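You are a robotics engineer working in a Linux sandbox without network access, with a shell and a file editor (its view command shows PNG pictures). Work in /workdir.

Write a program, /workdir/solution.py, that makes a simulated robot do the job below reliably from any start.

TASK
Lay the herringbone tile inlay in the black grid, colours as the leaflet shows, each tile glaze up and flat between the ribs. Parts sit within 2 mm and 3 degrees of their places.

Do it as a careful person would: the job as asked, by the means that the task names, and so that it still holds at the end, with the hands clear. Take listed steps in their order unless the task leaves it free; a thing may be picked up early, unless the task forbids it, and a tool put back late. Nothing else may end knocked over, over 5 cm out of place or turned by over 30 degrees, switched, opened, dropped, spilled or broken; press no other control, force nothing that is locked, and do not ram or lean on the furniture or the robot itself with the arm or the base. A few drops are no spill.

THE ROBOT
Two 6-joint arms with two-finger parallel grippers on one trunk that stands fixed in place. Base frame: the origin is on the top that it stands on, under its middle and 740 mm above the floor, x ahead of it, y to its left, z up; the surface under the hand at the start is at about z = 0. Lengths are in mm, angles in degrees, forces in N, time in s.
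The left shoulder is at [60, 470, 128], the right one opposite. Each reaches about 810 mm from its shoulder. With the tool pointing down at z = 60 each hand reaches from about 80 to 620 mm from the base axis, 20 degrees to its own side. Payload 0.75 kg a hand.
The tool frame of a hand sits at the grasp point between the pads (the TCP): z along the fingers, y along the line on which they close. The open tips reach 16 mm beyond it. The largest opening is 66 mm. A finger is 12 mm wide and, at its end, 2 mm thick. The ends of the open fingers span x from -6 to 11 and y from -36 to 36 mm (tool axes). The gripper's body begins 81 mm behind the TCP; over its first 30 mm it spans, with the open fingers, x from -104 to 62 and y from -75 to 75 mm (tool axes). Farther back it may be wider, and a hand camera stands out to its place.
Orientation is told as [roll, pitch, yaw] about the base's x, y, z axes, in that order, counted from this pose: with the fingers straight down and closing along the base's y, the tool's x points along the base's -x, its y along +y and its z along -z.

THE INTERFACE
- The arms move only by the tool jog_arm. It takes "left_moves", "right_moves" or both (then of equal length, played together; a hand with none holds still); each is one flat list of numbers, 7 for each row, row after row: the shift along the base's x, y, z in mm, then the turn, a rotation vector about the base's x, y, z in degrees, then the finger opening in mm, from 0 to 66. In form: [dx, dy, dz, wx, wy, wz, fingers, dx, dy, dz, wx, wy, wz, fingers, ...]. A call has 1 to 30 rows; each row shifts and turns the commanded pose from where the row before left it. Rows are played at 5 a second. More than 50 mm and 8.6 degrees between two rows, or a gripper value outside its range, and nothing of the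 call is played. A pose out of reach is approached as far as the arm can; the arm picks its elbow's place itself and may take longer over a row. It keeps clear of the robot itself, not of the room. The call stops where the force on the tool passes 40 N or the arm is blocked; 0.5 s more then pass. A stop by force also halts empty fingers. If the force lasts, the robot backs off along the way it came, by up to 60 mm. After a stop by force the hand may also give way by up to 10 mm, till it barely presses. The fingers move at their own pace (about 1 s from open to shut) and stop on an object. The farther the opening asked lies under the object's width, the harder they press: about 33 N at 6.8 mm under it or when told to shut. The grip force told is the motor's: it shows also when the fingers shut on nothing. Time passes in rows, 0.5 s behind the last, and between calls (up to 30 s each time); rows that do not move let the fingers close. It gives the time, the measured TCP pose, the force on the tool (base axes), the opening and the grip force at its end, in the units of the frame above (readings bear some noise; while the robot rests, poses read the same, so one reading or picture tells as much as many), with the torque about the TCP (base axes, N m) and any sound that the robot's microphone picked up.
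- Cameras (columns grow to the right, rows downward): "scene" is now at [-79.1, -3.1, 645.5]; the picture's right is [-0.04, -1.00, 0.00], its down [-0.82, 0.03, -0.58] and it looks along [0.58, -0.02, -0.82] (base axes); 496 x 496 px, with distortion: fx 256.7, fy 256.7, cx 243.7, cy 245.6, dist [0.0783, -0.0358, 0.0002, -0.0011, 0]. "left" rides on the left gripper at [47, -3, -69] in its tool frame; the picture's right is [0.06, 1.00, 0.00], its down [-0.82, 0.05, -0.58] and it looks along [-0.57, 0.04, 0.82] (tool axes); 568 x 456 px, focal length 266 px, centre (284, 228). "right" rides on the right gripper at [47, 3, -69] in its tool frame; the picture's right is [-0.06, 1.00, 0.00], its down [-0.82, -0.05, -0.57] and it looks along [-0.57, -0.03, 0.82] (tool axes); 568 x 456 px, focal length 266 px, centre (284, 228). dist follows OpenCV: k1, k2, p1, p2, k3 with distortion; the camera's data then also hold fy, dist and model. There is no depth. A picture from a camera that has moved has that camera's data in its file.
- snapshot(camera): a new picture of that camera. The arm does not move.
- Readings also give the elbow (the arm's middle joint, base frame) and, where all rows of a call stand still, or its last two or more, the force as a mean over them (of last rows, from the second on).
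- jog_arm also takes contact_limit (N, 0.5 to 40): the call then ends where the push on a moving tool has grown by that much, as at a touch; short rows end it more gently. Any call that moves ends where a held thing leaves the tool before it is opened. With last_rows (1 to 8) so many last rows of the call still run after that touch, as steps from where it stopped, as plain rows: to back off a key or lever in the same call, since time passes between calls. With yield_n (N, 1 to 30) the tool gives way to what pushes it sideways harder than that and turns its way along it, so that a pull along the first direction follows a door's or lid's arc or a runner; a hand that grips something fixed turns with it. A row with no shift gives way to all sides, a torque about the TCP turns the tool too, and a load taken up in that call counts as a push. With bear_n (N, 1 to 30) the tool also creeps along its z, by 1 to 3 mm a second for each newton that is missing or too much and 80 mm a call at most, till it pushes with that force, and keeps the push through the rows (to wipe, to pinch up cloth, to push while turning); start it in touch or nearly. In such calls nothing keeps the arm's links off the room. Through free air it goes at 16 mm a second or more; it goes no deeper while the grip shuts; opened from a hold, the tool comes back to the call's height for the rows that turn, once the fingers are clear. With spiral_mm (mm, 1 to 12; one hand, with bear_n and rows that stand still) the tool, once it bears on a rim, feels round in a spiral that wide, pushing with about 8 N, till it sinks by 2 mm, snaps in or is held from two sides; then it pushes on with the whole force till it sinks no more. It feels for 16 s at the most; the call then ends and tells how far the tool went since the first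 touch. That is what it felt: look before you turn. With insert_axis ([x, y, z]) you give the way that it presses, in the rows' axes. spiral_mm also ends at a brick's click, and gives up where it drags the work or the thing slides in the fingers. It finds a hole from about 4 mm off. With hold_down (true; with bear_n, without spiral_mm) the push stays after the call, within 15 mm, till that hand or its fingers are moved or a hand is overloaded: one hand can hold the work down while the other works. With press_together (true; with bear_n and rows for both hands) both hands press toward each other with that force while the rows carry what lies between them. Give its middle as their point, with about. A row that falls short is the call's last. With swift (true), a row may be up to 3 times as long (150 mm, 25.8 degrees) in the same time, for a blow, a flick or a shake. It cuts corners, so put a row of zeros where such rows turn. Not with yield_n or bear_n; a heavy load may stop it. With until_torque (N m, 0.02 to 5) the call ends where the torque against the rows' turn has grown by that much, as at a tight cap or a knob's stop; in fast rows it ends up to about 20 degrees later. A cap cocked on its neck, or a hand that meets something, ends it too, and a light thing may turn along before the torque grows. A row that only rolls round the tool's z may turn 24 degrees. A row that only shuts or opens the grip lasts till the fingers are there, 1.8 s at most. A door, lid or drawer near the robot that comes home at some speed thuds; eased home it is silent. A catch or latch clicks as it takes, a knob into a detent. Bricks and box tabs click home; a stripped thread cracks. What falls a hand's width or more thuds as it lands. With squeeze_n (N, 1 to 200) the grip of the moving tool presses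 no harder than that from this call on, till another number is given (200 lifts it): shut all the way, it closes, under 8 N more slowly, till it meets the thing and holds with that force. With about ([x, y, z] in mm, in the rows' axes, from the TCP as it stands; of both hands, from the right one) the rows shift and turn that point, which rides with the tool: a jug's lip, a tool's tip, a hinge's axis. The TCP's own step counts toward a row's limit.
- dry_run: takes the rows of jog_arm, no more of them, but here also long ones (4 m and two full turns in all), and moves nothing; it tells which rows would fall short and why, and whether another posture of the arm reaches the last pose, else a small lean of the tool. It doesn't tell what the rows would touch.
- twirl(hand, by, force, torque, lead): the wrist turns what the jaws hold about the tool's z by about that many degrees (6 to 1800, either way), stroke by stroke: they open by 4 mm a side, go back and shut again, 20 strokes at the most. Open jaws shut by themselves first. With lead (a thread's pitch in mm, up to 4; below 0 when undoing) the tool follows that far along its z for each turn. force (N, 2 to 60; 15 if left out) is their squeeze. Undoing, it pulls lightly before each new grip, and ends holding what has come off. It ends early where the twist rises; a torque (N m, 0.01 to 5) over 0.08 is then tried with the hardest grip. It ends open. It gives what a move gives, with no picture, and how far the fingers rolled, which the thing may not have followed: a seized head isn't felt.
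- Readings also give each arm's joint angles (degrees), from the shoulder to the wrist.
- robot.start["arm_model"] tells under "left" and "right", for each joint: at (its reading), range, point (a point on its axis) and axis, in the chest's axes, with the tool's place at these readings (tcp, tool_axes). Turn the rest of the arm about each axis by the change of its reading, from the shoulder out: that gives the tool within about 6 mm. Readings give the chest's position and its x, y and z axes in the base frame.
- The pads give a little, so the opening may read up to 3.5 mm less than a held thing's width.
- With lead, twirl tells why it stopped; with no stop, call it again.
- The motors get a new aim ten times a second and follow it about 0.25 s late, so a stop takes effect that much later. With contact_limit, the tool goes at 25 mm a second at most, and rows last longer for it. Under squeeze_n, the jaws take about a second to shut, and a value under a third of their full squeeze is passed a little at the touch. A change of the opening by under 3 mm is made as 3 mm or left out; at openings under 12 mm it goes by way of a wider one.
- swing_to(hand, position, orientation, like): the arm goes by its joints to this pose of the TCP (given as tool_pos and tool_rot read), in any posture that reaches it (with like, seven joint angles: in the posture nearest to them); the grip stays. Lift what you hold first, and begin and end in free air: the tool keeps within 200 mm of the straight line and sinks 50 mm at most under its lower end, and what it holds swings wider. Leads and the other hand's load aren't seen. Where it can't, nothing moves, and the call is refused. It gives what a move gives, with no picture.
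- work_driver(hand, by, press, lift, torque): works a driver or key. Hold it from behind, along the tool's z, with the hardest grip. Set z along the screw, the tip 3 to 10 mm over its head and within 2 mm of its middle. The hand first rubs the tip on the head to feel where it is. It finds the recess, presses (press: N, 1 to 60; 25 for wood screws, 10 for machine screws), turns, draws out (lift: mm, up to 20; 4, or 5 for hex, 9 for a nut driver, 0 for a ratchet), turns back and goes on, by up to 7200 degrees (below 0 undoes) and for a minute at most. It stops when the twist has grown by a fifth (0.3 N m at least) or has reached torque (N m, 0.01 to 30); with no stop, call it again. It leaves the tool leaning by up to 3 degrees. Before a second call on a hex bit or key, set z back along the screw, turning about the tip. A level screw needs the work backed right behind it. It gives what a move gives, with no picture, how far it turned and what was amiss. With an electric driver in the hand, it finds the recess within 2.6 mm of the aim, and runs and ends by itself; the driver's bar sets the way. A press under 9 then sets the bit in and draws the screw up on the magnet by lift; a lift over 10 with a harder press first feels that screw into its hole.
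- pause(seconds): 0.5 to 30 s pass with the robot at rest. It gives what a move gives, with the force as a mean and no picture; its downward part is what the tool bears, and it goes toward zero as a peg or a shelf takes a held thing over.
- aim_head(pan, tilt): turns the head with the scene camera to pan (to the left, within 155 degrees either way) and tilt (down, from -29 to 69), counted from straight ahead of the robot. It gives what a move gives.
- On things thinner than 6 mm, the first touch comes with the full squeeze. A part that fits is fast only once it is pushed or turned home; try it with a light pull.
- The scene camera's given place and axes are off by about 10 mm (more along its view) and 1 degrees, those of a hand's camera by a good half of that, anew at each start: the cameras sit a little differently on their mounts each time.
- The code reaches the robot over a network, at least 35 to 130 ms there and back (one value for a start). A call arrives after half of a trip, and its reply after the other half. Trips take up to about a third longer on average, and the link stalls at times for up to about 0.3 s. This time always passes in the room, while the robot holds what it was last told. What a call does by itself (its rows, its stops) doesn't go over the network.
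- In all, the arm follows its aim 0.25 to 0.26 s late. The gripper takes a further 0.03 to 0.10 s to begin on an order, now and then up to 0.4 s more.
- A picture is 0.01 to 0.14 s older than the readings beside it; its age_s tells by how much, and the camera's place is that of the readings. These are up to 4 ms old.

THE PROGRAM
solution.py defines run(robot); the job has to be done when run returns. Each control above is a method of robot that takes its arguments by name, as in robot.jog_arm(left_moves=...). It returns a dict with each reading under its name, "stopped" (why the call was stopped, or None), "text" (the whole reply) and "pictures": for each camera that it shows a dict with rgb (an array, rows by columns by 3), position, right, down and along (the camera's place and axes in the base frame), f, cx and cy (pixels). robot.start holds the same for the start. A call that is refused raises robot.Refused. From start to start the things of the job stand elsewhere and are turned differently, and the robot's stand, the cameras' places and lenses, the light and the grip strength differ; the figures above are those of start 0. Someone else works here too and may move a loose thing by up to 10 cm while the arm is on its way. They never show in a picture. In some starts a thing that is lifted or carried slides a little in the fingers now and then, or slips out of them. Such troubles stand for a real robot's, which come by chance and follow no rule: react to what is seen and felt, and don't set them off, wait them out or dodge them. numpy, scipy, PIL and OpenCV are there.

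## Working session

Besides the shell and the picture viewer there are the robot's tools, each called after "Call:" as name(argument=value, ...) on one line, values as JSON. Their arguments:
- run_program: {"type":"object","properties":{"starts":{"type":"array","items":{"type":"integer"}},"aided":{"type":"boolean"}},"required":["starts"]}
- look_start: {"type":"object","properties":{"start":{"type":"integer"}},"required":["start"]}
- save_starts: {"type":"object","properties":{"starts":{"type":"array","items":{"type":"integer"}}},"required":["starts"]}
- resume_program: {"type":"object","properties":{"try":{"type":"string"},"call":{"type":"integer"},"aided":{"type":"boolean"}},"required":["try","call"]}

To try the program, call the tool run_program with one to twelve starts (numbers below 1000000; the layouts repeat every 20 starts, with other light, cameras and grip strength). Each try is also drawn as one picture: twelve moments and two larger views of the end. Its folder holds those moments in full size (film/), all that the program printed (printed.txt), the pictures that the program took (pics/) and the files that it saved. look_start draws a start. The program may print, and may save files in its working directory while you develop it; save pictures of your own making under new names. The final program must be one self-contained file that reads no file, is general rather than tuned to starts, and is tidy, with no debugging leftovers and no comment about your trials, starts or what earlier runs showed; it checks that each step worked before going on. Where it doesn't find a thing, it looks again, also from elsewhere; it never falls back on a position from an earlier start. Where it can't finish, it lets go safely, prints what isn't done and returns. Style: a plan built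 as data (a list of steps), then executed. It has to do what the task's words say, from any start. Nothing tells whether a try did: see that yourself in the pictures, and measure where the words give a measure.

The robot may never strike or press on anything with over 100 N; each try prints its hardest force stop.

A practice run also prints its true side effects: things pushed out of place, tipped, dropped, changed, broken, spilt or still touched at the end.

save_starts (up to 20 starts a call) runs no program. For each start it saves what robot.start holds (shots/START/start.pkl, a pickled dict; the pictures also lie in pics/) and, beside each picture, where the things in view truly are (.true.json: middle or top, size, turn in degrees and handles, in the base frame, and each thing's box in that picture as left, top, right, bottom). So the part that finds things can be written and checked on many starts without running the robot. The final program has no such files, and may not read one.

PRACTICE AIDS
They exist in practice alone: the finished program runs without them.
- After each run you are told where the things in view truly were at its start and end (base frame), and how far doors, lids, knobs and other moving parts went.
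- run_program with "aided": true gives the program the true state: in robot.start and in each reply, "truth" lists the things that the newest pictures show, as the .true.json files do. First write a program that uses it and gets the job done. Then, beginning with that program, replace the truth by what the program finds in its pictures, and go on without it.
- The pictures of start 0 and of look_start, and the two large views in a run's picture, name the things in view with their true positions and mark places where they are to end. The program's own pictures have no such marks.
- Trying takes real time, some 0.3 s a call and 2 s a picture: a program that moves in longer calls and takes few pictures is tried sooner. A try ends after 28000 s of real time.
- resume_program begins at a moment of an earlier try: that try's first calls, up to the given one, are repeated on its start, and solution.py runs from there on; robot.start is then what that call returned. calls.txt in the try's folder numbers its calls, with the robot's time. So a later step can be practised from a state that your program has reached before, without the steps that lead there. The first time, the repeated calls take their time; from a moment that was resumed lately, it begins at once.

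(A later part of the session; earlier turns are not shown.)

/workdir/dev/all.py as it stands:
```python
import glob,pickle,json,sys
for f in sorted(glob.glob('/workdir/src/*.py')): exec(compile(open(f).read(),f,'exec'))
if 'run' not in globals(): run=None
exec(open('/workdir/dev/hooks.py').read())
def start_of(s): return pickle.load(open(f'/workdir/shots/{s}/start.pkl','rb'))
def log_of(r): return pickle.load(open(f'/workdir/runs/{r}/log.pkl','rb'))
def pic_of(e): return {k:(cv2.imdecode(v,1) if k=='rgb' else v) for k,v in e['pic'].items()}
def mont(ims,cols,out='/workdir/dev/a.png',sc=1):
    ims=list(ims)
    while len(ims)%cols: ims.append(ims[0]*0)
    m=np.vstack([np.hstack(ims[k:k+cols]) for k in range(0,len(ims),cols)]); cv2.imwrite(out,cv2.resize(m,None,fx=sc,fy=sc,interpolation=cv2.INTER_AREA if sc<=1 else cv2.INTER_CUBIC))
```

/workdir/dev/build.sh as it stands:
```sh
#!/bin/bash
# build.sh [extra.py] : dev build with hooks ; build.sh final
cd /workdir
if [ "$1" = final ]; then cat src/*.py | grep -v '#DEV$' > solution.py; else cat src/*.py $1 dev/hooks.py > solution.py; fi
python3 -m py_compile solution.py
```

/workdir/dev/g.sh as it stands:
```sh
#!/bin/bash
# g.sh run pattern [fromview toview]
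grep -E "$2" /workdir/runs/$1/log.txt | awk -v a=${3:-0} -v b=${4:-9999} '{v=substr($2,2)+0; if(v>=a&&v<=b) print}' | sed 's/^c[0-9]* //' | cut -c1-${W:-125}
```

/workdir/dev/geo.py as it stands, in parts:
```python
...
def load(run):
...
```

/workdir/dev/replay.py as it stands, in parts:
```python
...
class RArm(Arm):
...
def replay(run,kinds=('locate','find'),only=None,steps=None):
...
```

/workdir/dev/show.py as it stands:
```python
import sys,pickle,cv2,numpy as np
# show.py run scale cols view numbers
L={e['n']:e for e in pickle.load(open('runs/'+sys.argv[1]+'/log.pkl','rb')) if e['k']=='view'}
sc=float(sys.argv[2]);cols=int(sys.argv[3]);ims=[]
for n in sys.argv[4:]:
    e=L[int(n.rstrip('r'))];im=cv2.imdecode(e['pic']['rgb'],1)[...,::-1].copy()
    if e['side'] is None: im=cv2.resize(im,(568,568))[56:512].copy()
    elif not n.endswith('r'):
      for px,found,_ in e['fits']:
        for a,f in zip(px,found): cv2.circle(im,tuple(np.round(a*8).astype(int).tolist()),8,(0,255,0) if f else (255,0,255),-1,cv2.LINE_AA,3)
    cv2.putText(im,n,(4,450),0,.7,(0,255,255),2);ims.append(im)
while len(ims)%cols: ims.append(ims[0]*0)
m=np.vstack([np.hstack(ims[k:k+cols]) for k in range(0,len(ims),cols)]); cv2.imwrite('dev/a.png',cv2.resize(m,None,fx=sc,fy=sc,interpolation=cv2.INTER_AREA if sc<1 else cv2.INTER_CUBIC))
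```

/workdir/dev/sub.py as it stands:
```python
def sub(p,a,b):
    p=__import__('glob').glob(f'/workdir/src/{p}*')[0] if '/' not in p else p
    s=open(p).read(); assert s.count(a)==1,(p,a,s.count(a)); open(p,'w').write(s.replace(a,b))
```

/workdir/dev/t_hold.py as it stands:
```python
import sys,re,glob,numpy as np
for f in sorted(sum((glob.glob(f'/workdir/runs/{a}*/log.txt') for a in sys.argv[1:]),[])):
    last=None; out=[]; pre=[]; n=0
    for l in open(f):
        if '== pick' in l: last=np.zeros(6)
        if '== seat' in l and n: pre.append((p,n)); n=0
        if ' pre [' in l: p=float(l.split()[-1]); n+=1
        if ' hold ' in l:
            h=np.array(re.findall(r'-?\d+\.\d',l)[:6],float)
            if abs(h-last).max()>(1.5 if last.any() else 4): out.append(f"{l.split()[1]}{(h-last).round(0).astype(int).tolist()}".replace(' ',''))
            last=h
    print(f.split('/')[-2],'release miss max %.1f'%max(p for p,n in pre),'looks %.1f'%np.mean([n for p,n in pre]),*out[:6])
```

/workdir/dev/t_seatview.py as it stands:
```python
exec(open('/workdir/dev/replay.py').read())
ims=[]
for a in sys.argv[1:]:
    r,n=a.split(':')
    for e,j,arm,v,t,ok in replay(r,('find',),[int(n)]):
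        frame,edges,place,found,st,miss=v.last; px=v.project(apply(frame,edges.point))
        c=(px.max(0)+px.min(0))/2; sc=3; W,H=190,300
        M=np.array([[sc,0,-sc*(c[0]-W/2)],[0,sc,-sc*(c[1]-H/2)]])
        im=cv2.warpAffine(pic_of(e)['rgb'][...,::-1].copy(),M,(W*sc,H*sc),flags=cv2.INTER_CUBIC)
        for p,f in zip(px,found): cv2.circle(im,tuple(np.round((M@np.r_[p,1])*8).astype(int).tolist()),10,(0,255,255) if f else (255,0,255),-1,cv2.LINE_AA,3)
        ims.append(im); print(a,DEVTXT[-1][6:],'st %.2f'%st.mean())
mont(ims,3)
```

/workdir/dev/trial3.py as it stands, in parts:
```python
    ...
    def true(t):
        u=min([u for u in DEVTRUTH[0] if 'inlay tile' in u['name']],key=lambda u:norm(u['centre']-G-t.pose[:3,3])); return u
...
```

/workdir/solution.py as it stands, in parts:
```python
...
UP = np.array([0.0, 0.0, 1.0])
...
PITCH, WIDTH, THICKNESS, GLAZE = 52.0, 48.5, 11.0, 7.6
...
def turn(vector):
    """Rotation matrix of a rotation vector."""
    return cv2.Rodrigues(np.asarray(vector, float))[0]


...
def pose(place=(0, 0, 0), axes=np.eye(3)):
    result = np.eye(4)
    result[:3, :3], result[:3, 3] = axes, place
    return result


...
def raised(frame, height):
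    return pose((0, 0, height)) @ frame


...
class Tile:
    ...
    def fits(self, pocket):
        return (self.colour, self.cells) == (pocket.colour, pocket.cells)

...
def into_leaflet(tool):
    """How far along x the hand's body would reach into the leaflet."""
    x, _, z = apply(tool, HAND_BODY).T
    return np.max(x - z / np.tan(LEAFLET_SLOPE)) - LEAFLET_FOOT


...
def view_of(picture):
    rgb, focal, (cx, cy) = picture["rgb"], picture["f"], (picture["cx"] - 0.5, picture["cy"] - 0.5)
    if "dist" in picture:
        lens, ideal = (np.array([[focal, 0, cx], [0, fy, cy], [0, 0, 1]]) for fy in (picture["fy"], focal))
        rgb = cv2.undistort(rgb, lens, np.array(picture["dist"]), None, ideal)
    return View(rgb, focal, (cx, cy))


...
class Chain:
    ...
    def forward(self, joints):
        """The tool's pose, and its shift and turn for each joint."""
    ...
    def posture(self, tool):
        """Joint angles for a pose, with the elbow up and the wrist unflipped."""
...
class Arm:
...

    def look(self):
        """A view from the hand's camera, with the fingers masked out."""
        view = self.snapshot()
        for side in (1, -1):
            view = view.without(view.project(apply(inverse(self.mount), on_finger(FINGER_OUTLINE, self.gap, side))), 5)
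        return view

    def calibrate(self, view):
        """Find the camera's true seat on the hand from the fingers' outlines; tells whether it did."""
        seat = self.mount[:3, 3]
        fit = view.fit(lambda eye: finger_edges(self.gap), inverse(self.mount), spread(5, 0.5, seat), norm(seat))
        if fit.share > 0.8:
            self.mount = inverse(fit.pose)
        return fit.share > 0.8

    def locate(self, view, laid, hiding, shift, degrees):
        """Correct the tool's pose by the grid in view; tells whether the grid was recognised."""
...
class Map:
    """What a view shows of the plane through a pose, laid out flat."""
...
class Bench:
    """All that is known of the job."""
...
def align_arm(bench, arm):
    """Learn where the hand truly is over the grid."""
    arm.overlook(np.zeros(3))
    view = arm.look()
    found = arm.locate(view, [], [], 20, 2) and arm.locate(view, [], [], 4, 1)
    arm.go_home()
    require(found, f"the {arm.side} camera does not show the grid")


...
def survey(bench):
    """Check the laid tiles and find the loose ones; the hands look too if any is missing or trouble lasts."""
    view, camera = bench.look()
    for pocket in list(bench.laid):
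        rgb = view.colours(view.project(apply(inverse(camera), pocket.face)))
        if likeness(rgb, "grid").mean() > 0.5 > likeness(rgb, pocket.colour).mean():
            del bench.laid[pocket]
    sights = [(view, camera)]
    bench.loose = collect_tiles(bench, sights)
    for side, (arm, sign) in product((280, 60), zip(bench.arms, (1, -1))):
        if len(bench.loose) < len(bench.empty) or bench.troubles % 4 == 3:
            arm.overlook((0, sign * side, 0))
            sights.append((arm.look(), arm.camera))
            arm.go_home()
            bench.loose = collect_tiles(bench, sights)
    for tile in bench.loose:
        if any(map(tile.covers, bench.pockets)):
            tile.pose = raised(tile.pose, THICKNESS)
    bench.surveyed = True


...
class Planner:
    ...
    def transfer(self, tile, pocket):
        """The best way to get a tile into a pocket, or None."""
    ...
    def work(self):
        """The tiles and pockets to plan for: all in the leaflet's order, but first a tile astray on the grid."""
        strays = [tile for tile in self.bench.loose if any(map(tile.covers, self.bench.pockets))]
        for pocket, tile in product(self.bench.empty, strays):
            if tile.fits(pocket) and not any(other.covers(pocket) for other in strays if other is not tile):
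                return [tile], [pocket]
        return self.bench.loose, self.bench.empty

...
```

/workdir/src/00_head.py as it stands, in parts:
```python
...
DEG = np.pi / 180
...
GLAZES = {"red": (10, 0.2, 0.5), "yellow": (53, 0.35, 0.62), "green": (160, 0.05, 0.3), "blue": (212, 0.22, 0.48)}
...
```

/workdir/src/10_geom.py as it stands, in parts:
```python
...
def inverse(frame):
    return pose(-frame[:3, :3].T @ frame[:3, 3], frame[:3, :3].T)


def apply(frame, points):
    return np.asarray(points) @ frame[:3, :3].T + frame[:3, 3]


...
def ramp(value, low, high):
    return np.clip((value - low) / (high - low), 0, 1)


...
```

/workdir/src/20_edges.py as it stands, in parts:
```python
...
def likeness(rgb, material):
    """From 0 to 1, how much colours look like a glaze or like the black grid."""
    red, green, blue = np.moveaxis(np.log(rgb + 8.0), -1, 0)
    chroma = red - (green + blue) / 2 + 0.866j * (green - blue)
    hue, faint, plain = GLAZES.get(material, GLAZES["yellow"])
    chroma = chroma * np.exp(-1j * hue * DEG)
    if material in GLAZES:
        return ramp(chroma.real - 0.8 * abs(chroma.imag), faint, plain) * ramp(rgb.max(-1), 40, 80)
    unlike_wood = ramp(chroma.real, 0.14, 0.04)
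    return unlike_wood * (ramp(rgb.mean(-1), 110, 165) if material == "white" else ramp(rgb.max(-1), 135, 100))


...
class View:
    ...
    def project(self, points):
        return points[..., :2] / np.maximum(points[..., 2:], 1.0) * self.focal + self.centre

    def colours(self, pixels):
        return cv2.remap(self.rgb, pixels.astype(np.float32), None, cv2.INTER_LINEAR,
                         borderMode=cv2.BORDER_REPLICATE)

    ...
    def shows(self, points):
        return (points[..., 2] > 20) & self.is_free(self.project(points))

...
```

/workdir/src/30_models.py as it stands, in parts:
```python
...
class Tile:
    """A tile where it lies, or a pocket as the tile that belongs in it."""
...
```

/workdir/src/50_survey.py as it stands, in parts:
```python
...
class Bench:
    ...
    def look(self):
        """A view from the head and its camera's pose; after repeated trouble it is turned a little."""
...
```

```bash
cd /workdir; python3 dev/t_hold.py 017; for s in 19 25 33 18; do echo "--- $s: slides $(grep -c touch runs/017_start$s/log.txt) rooms $(grep ' room ' runs/017_start$s/log.txt | awk '$4<4{printf "%s:%s ",$2,$4}')"; dev/g.sh 017_start$s "locate BAD"; done; python3 dev/t_seatview.py 016_start12:33 016_start19:30 016_start4:29
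```

```text
017_start18 release miss max 1.4 looks 1.1
017_start19 release miss max 1.5 looks 1.2 v35[-1,0,2,0,0,0] v36[1,0,-2,0,-1,0]
017_start25 release miss max 1.4 looks 1.3 v35[0,0,0,5,2,0] v41[-2,0,6,0,0,0] v42[2,0,-5,0,-1,0]
017_start33 release miss max 1.1 looks 1.0 v35[-3,-2,10,0,1,0] v36[3,2,-10,0,-2,0] v49[-2,0,-5,0,-1,0] v130[-1,0,1,0,-5,0]
--- 19: slides 6 rooms v18:-1.6 v19:0.9 v32:3.2 v85:0.7 v109:2.4 
--- 25: slides 3 rooms v23:0.2 v24:-0.4 v25:-0.1 v60:2.1 
--- 33: slides 4 rooms v52:-1.4 v115:1.6 
--- 18: slides 2 rooms v23:-2.5 v24:-4.7 v25:-5.2 v71:2.4 v97:2.8 
016_start12:33 find square yellow tile 0.84 0.70 n37 d [-1.5 1.4 5.5 | 0.9 0.4 0.1] st 0.78
016_start19:30 find square yellow tile 0.82 0.69 n36 d [-0.9 -0.3 3.3 | 0.2 0.3 0.1] st 0.78
016_start4:29 find square yellow tile 0.87 0.88 n40 d [1.2 -0.4 0.7 | 0.6 9.9 0.0] st 0.87
```

View /workdir/dev/a.png

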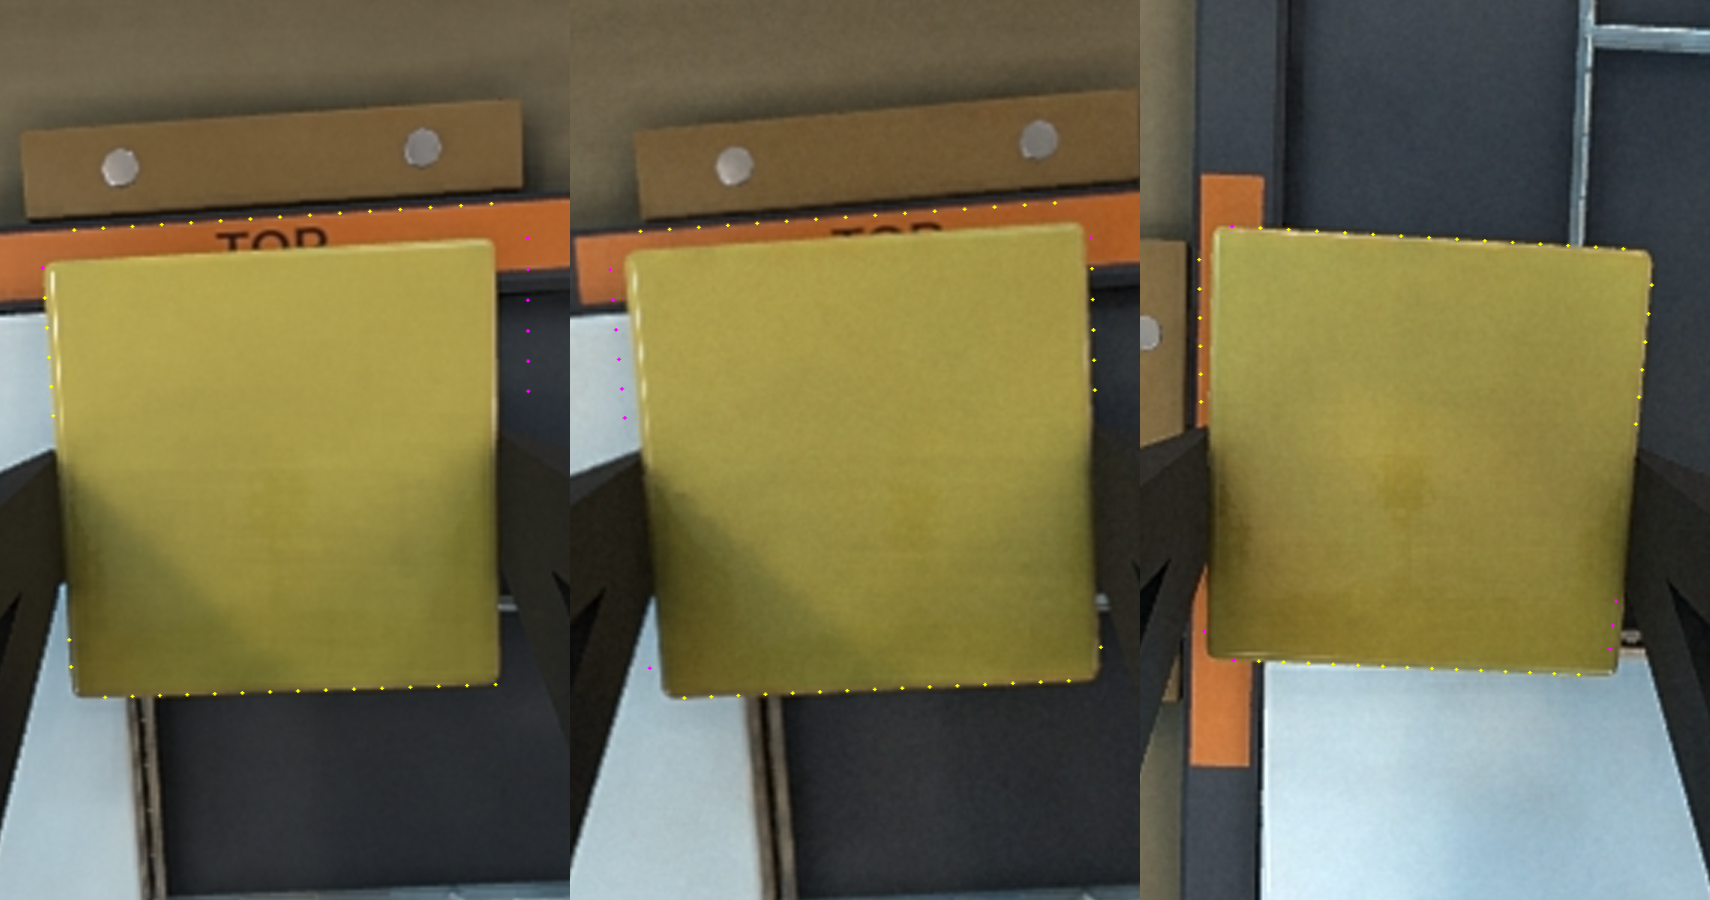

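```bash
cd /workdir && cat > dev/t_col2.py <<'EOF'
# chroma of tile faces relative to their glaze's hue
exec(open('/workdir/dev/replay.py').read())
R={}
for run in [r.split('/')[-1] for a in sys.argv[1:] for r in glob.glob(f'/workdir/runs/{a}*')]:
  for e in log_of(run):
    if e['k']!='view' or not e['side']: continue
    for j in e['jobs'][:2]:
        if j['kind']!='find' or j['step'] not in('carry','seat') or j['tile'][0]=='white': continue
        arm=RArm(e,j); v=arm.look(); t=Tile(*j['tile']); face=apply(inverse(arm.camera),t.face)
        rgb=v.colours(v.project(face))[v.shows(face)]; r,g,b=np.log(rgb+8).T
        c=(r-(g+b)/2+.866j*(g-b))*np.exp(-1j*GLAZES[t.colour][0]*DEG)
        R.setdefault(t.colour,[]).append([np.median(c.real),np.median(c.imag),likeness(rgb,t.colour).mean()])
for c,r in R.items(): print(c,len(r),*np.percentile(r,[0,5,50,95,100],0).T)
EOF
python3 dev/t_col2.py 011 012 013 015 016 017
```

```text
blue 82 [0.56 0.61 0.77 0.92 0.96] [-0.08 -0.07 -0.04  0.    0.05] [0.67 0.92 1.   1.   1.  ]
yellow 84 [0.67 0.71 0.8  0.94 1.02] [-0.07 -0.04  0.01  0.04  0.05] [0.97 1.   1.   1.   1.  ]
green 102 [0.4  0.41 0.46 0.53 0.54] [-0.04 -0.03  0.02  0.07  0.11] [0.8  0.91 1.   1.   1.  ]
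red 85 [0.73 0.76 0.85 0.94 0.97] [-0.07 -0.04 -0.02 -0.    0.03] [0.81 0.9  1.   1.   1.  ]
```

```bash
cd /workdir && python3 - <<'EOF'
exec(open('/workdir/dev/sub.py').read())
sub('20', "        return ramp(chroma.real - 0.8 * abs(chroma.imag), faint, plain) * ramp(rgb.max(-1), 40, 80)",
"""        purity = np.minimum(chroma.real, plain + 0.1) - 0.8 * abs(chroma.imag)
        return ramp(purity, faint, plain) * ramp(rgb.max(-1), 40, 80)""")
EOF
python3 dev/t_seatview.py 016_start12:33 016_start19:30 016_start4:29 017_start19:35 017_start25:41 017_start25:35 017_start33:35 013_start5:24 013_start28:73; (python3 dev/t_scene.py 2>&1 | grep -v "^\['c0" | sed 's/\[[^]]*|[^]]*\]//' | cut -c1-90 > /tmp/sc.txt &  timeout 500 python3 dev/t_seat.py 015_start28 015_start13 015_start3 015_start11 015_start16 015_start17 | tail -16; wait); cat /tmp/sc.txt
```

```text
016_start12:33 find square yellow tile 1.00 1.00 n44 d [0.0 0.1 -0.2 | 0.1 -0.0 -0.0] st 0.84
016_start19:30 find square yellow tile 0.98 0.96 n44 d [0.0 -0.0 0.1 | 0.2 -0.1 0.1] st 0.82
016_start4:29 find square yellow tile 0.95 0.92 n42 d [0.1 0.2 0.3 | 0.4 0.9 -0.1] st 0.85
017_start19:35 find square yellow tile 0.98 0.96 n44 d [0.0 0.0 -0.2 | 0.2 0.1 -0.0] st 0.85
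017_start25:41 find square yellow tile 1.00 1.00 n46 d [-0.0 0.1 0.0 | 0.2 -0.6 -0.1] st 0.80
017_start25:35 find square yellow tile 1.00 1.00 n46 d [-0.2 -0.3 0.1 | 5.3 1.5 -0.3] st 0.87
017_start33:35 find square yellow tile 1.00 1.00 n45 d [-0.0 0.1 -0.2 | 0.0 -0.4 -0.0] st 0.88
013_start5:24 find square yellow tile 1.00 1.00 n46 d [0.0 0.1 0.4 | -0.1 -1.1 0.1] st 0.85
013_start28:73 find square yellow tile 0.98 0.97 n45 d [0.0 -0.1 0.1 | 0.1 -0.4 -0.0] st 0.89
015_start28 68 long white tile [ 0.41  0.7   0.19  0.2   1.48 -0.14] 23.0 0
015_start28 69 long white tile [ 0.23  0.88  0.12  0.1   1.77 -0.14] 23.0 0
hold 015_start28 96 square blue tile [ 0.03 -0.1   0.48  0.02  0.9  -0.01]
hold 015_start28 97 square blue tile [-0.04  0.05  0.32  0.04 -1.43 -0.11]
015_start13 19 long white tile [ 0.27  0.17  0.21  0.04  1.02 -0.18] 23.0 0
hold 015_start13 84 square yellow tile [-0.09 -0.01  0.37 -0.04 -0.98 -0.06]
015_start3 96 square blue tile [ 0.25  0.69 -1.56 -0.06  0.36 -0.07] 23.0 0
seated 75 mean [-0.05  0.1  -0.23 -0.06 -0.    0.  ] sd [0.34 0.4  0.39 0.23 0.46 0.22] max [0.85 0.88 1.56 0.59 1.77 0.73]
hold 156 sd [0.1  0.04 0.12 0.13 0.28 0.04] max [0.67 0.14 0.55 0.51 1.43 0.17] bad ['015.11:55']
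0 grid 0.88 0.71 0.57  ['0.60 bwyggwrwrwyb'] 12 0.76 [2. 5.] 7.5s
1 grid 0.95 0.72 0.60  ['0.45 bwyggwrwrwyb'] 12 0.8 [5. 4.] 6.2s
2 grid 0.92 0.69 0.52  ['0.55 bwyggwrwrwyb'] 12 0.8 [5. 4.] 4.5s
8  grid 0.90 0.71 0.66  ['0.54 bwyggwrwrwyb'] 12 0.83 [5. 4.] 5.3s
0  grid 0.88 0.69 0.50  ['0.64 bwyggwrwrwyb'] 12 0.76 [2. 5.] 5.5s
1  grid 0.96 0.68 0.53  ['0.71 bwyggwrwrwyb'] 12 0.81 [5. 4.] 3.8s
2  grid 0.89 0.61 0.48  ['0.62 bwyggwrwrwyb'] 12 0.81 [5. 4.] 3.8s
3  grid 0.93 0.81 0.75  ['0.69 bwyggwrwrwyb'] 12 0.71 [2. 5.] 3.9s
4  grid 0.94 0.71 0.55  ['0.75 bwyggwrwrwyb'] 12 0.85 [2. 4.] 3.9s
5  grid 0.91 0.64 0.53  ['0.51 bwyggwrwrwyb'] 12 0.57 [ 5. 33.] 3.9s
6  grid 0.92 0.69 0.53  ['0.69 bwyggwrwrwyb'] 12 0.88 [3. 5.] 4.0s
7  grid 0.87 0.62 0.54  ['0.28 bwyggwrwrwyb'] 12 0.86 [5. 7.] 4.0s
8  grid 0.91 0.66 0.57  ['0.64 bwyggwrwrwyb'] 12 0.66 [5. 6.] 4.0s
9  grid 0.90 0.64 0.48  ['0.75 bwyggwrwrwyb'] 12 0.84 [5. 7.] 4.0s
10  grid 0.95 0.67 0.63  ['0.44 bwyggwrwrwyb'] 12 0.76 [5. 4.] 4.1s
11  grid 0.94 0.72 0.59  ['0.00 bwyggwrwwwyb'] 12 0.87 [2. 4.] 4.1s
12  grid 0.92 0.65 0.54  ['0.75 bwyggwrwrwyb'] 12 0.9 [5. 4.] 4.2s
13  grid 0.85 0.71 0.59  ['0.76 bwyggwrwrwyb'] 12 0.77 [5. 6.] 4.1s
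14  grid 0.93 0.68 0.58  ['0.86 bwyggwrwrwyb'] 12 0.9 [5. 4.] 4.2s
15  grid 0.88 0.71 0.64  ['0.55 bwyggwrwrwyb'] 12 0.87 [5. 4.] 4.1s
16  grid 0.89 0.68 0.55  ['0.57 bwyggwrwrwyb'] 12 0.76 [4. 4.] 4.1s
17  grid 0.93 0.68 0.56  ['0.54 bwyggwrwrwyb'] 12 0.53 [5. 9.] 4.1s
18  grid 0.75 0.63 0.55  ['0.83 bwyggwrwrwyb'] 12 0.87 [5. 4.] 4.0s
19  grid 0.92 0.62 0.52  ['0.65 bwyggwrwrwyb'] 12 0.65 [2. 5.] 4.0s
```

```bash
cd /workdir && W=150 dev/g.sh 017_start18 "DROP|sight |find|room|touch|pushed|hold|TROUBLE" 20 27; W=150 dev/g.sh 017_start25 "DROP|sight |room|touch|pushed|TROUBLE" 20 26; python3 dev/show.py 017_start18 0.6 3 23 24 25; cp dev/a.png /tmp/a1.png; python3 dev/show.py 017_start25 0.6 3 23 24 25; python3 -c "
import cv2,numpy as np
cv2.imwrite('/workdir/dev/a.png',np.vstack([cv2.imread('/tmp/a1.png'),cv2.imread('/workdir/dev/a.png')]))"
```

```text
v20 find long white tile 0.95 0.94 n74 d [-0.6 0.0 0.5 | -0.2 0.1 0.2]
v20 hold [-0.6 0.0 0.5 | -0.2 0.1 0.2] gap 47.7
v21 DROP long white tile for B at [49.3 78.0 64.5 | 0.0 0.8 -167.8] true [ 5.67 -8.97 13.  ] yaw 9.0 tilt 15
v21 TROUBLE carry: dropped on purpose
v23 sight 0.82 [18.0 -4.0 0.0 | 0.0 0.0 -5.0]
v23 find long white tile 1.00 1.00 n94 d [-0.1 -0.4 -3.8 | -11.3 1.2 2.9]
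v23 room -2.5
v23 touch [-2.4 -14.7 -3.2 | 0.2 0.1 -0.1] [-0.8, 0.9, 4.6]
v23 pushed [1.4 1.0 -3.1 | 0.3 0.1 0.2] [-4.0, 7.8, 0.1] to [0.2 1.2 0.2 | 0.0 0.0 0.0]
v23 pushed [1.0 3.0 -2.9 | 0.5 -0.0 -0.0] [-4.4, 7.6, 0.7] to [0.2 1.2 0.2 | 0.0 0.0 0.0]
v23 pushed [-1.3 1.9 -2.6 | 0.2 0.2 0.1] [-2.6, 5.2, 0.2] to [0.2 1.2 0.2 | 0.0 0.0 0.0]
v24 sight 0.82 [-2.0 -8.0 0.0 | 0.0 0.0 0.0]
v24 find long white tile 1.00 1.00 n94 d [0.3 -0.1 -3.8 | -0.3 -0.5 0.2]
v24 room -4.7
v24 touch [-2.3 -5.3 -0.7 | 0.8 0.6 -0.3] [-0.3, -1.0, 4.5]
v24 pushed [-2.1 0.7 -0.6 | 0.4 0.3 0.2] [-4.5, 7.7, 3.8] to [0.2 1.2 0.2 | 0.0 0.0 -0.0]
v24 pushed [-1.3 0.6 -0.7 | 0.4 0.2 0.7] [0.3, 3.5, 4.9] to [0.2 1.2 0.2 | 0.0 0.0 -0.0]
v24 pushed [-1.2 0.8 -0.8 | 0.2 0.6 0.6] [-1.3, 4.2, 6.7] to [0.2 1.2 0.2 | 0.0 0.0 -0.0]
v24 pushed [-1.1 0.8 -0.7 | 0.3 0.6 0.6] [-0.8, 6.1, 5.5] to [0.2 1.2 0.2 | 0.0 0.0 -0.0]
v25 sight 0.88 [-2.0 -2.0 0.0 | 0.0 0.0 0.0]
v25 find long white tile 1.00 1.00 n94 d [0.5 -0.5 -1.4 | 0.5 0.2 -0.5]
v25 room -5.2
v26 find long white tile 0.99 0.99 n92 d [-0.1 0.2 -0.3 | 0.1 0.3 0.2]
v27 find long white tile 0.99 0.99 n77 d [-0.7 -0.1 -0.8 | -0.2 -0.4 0.4]
v27 hold [-0.7 -0.1 -0.8 | -0.2 -0.4 0.4] gap 48.0
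v21 DROP long white tile for B at [45.5 -35.1 63.0 | -0.5 -0.4 153.4] true [-2.54 11.06  9.  ] yaw -26.0 tilt 0
v21 TROUBLE carry: dropped on purpose
v23 sight 0.85 [2.0 8.0 0.0 | 0.0 0.0 0.0]
v23 room 0.2
v23 touch [-0.6 -0.1 0.0 | 0.0 0.4 0.2] [0.5, 0.8, 9.7]
v23 pushed [-0.6 -0.1 0.0 | 0.0 0.4 0.3] [-0.8, 1.2, 9.4] to [0.0 0.0 -0.0 | 0.0 -0.0 0.0]
v24 sight 0.95 [0.0 0.0 0.0 | 0.0 0.0 0.0]
v24 room -0.4
v24 touch [-0.5 -1.5 0.8 | -0.5 0.6 0.4] [-3.5, -2.3, 13.2]
v24 pushed [-0.6 -1.4 0.9 | -0.4 0.5 0.5] [-3.6, -2.1, 11.0] to [0.0 0.0 -0.0 | 0.0 0.0 -0.0]
v24 pushed [-0.6 -1.4 0.8 | -0.6 0.6 0.5] [-0.7, -1.6, 12.5] to [0.0 0.0 -0.0 | 0.0 0.0 -0.0]
v24 pushed [-0.7 -1.2 0.9 | -0.8 0.7 0.6] [2.3, 3.3, 13.2] to [0.0 0.0 -0.0 | 0.0 0.0 -0.0]
v24 pushed [-0.6 -0.9 0.8 | -0.7 0.8 0.7] [4.3, 5.0, 12.0] to [0.0 0.0 -0.0 | 0.0 0.0 -0.0]
v25 sight 0.95 [-2.0 -0.0 0.0 | 0.0 0.0 0.0]
v25 room -0.1
```

View /workdir/dev/a.png

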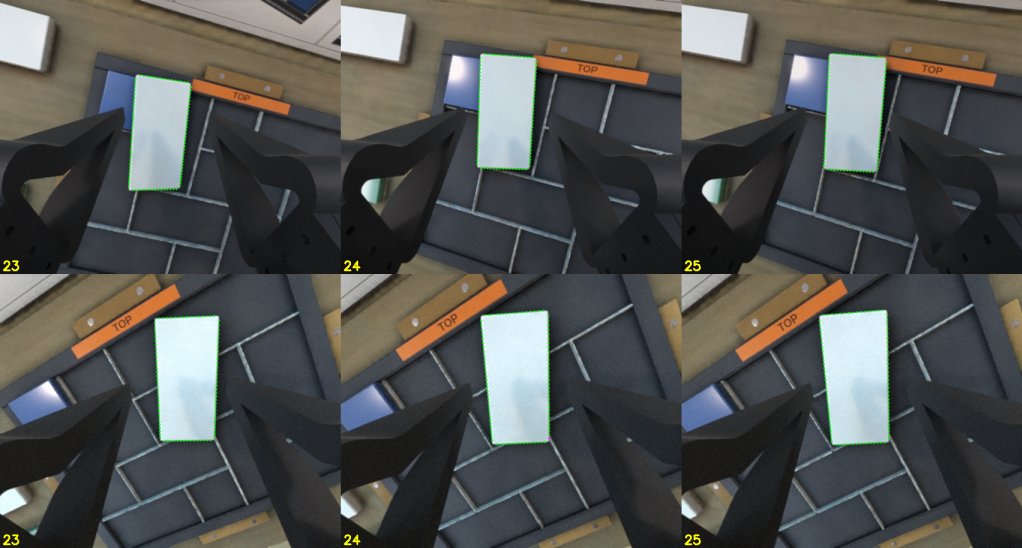

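```bash
cd /workdir && python3 - <<'EOF'
exec(open('/workdir/dev/sub.py').read())
sub('50', '''    def look(self):
        """A view from the head''', '''    def on_grid(self, tile):
        return any(map(tile.covers, self.pockets))

    def look(self):
        """A view from the head''')
sub('50', """    for tile in bench.loose:
        if any(map(tile.covers, bench.pockets)):
            tile.pose = raised(tile.pose, THICKNESS)
""", """    for tile in filter(bench.on_grid, bench.loose):
        tile.pose = raised(tile.pose, THICKNESS)
""")
sub('70', "strays = [tile for tile in self.bench.loose if any(map(tile.covers, self.bench.pockets))]", "strays = list(filter(self.bench.on_grid, self.bench.loose))")
sub('60', """        view = arm.look()
        area = Map(""", """        view = arm.look()
        if bench.on_grid(tile):
            arm.locate(view, bench.laid.values(), [tile], 4, 1)
        area = Map(""")
EOF
cp -r src dev/src_v4; dev/build.sh final; grep -n "DEV" solution.py; python3 -m pyflakes solution.py 2>&1 | head; awk 'length>120{print FILENAME": "FNR": "length}' solution.py; wc solution.py; python3 - <<'EOF'
import re,ast
s=open('/workdir/solution.py').read()
names=set()
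for n in ast.walk(ast.parse(s)):
    if isinstance(n,(ast.FunctionDef,ast.ClassDef)): names.add(n.name)
    if isinstance(n,ast.Name) and isinstance(n.ctx,ast.Store): names.add(n.id)
    if isinstance(n,ast.Attribute) and isinstance(n.ctx,ast.Store): names.add(n.attr)
    if isinstance(n,ast.alias): names.add(n.asname or n.name)
print([n for n in names if len(re.findall(r'\b'+n+r'\b',s))<2])
EOF
```

```text
python3.13: No module named pyflakes
solution.py: 305: 124
solution.py: 673: 121
solution.py: 1139: 123
 1211  6916 56301 solution.py
['__str__', 'run']
```

```bash
cd /workdir && sed -n '305p;673p;1139p' solution.py; cat > /tmp/t.py <<'EOF'
exec(open('/workdir/dev/all.py').read())
for s in range(20):
    st=start_of(s); T=json.load(open(glob.glob(f'/workdir/shots/{s}/pics/*scene*true.json')[0]))['things']
    g=np.array([t for t in T if t['name']=='setting grid'][0]['centre'])*(1,1,0)
    class R: start=st
    o=[]
    for a in Bench(R).arms:
        q0,q1=a.joints,a.chain.posture(a.home); P=[a.chain.forward(q0+f*(q1-q0))[0] for f in np.linspace(0,1,30)]
        o+=[a.reading[:3,3].round().astype(int),'%.0f %.0f'%(max(into_leaflet(pose(-g)@p) for p in P),min(p[2,3] for p in P)), a.calibrate(view_of(st['pictures'][a.side]))]
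    print(s,*o)
EOF
python3 /tmp/t.py
```

```text
        place = np.arange(-reach, reach + 1) + np.clip((after - before) / (4 * here - 2 * before - 2 * after + 1e-6), -1, 1)
            way = pose((start + part * (goal - start))[:3, 3], turn(UP * part * yaw) @ turn(part * tilt) @ start[:3, :3])
                routes += [(self.transfer(tile, spot), self.transfer(spot, pocket)) for tile in tiles if tile.fits(pocket)]
0 [350  42 219] -295 219 True [ 344 -237  256] -349 238 True
1 [351  32 219] -292 219 True [ 338 -293  251] -352 238 True
2 [288   2 219] -319 219 True [ 289 -303  343] -408 238 True
3 [331 121 220] -323 220 True [ 310 -169  272] -368 238 True
4 [344  78 219] -307 219 True [ 288 -205  317] -397 238 True
5 [288   5 219] -320 219 True [ 292 -394  314] -408 238 True
6 [340  89 220] -311 219 True [ 350 -227  221] -318 221 True
7 [287  18 219] -324 219 True [ 434 -338  220] -235 220 True
8 [348  57 219] -250 219 True [ 295 -194  274] -330 238 True
9 [287  23 219] -326 219 True [ 328 -258  256] -363 238 True
10 [342  84 254] -327 238 True [ 271 -227  319] -403 238 True
11 [344  75 219] -306 219 True [ 297 -190  292] -385 238 True
12 [351  35 219] -292 219 True [ 398 -340  259] -298 238 True
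13 [287  20 219] -325 219 True [ 364 -314  272] -342 238 True
14 [349  47 219] -297 219 True [ 272 -227  313] -402 238 True
15 [287  28 258] -342 238 True [ 367 -253  221] -301 221 True
16 [349  43 218] -296 218 True [ 348 -319  296] -374 238 True
17 [349  54 219] -249 219 True [ 311 -167  254] -309 238 True
18 [347  62 219] -302 219 True [ 312 -279  322] -402 238 True
19 [349  51 219] -298 219 True [ 311 -280  320] -402 238 True
```

```bash
cd /workdir && python3 - <<'EOF'
exec(open('/workdir/dev/sub.py').read())
sub('20', "        place = np.arange(-reach, reach + 1) + np.clip((after - before) / (4 * here - 2 * before - 2 * after + 1e-6), -1, 1)\n",
"""        peak = (after - before) / (4 * here - 2 * before - 2 * after + 1e-6)
        place = np.arange(-reach, reach + 1) + np.clip(peak, -1, 1)
""")
sub('40', "            way = pose((start + part * (goal - start))[:3, 3], turn(UP * part * yaw) @ turn(part * tilt) @ start[:3, :3])\n",
"""            axes = turn(UP * part * yaw) @ turn(part * tilt) @ start[:3, :3]
            way = pose((start + part * (goal - start))[:3, 3], axes)
""")
sub('70', "                routes += [(self.transfer(tile, spot), self.transfer(spot, pocket)) for tile in tiles if tile.fits(pocket)]",
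"""                routes += [(self.transfer(tile, spot), self.transfer(spot, pocket))
                           for tile in tiles if tile.fits(pocket)]""")
EOF
dev/build.sh final; grep -c DEV solution.py; awk 'length>120' solution.py | wc -l; cp solution.py dev/final_v1.py
```

```text
0
0
```

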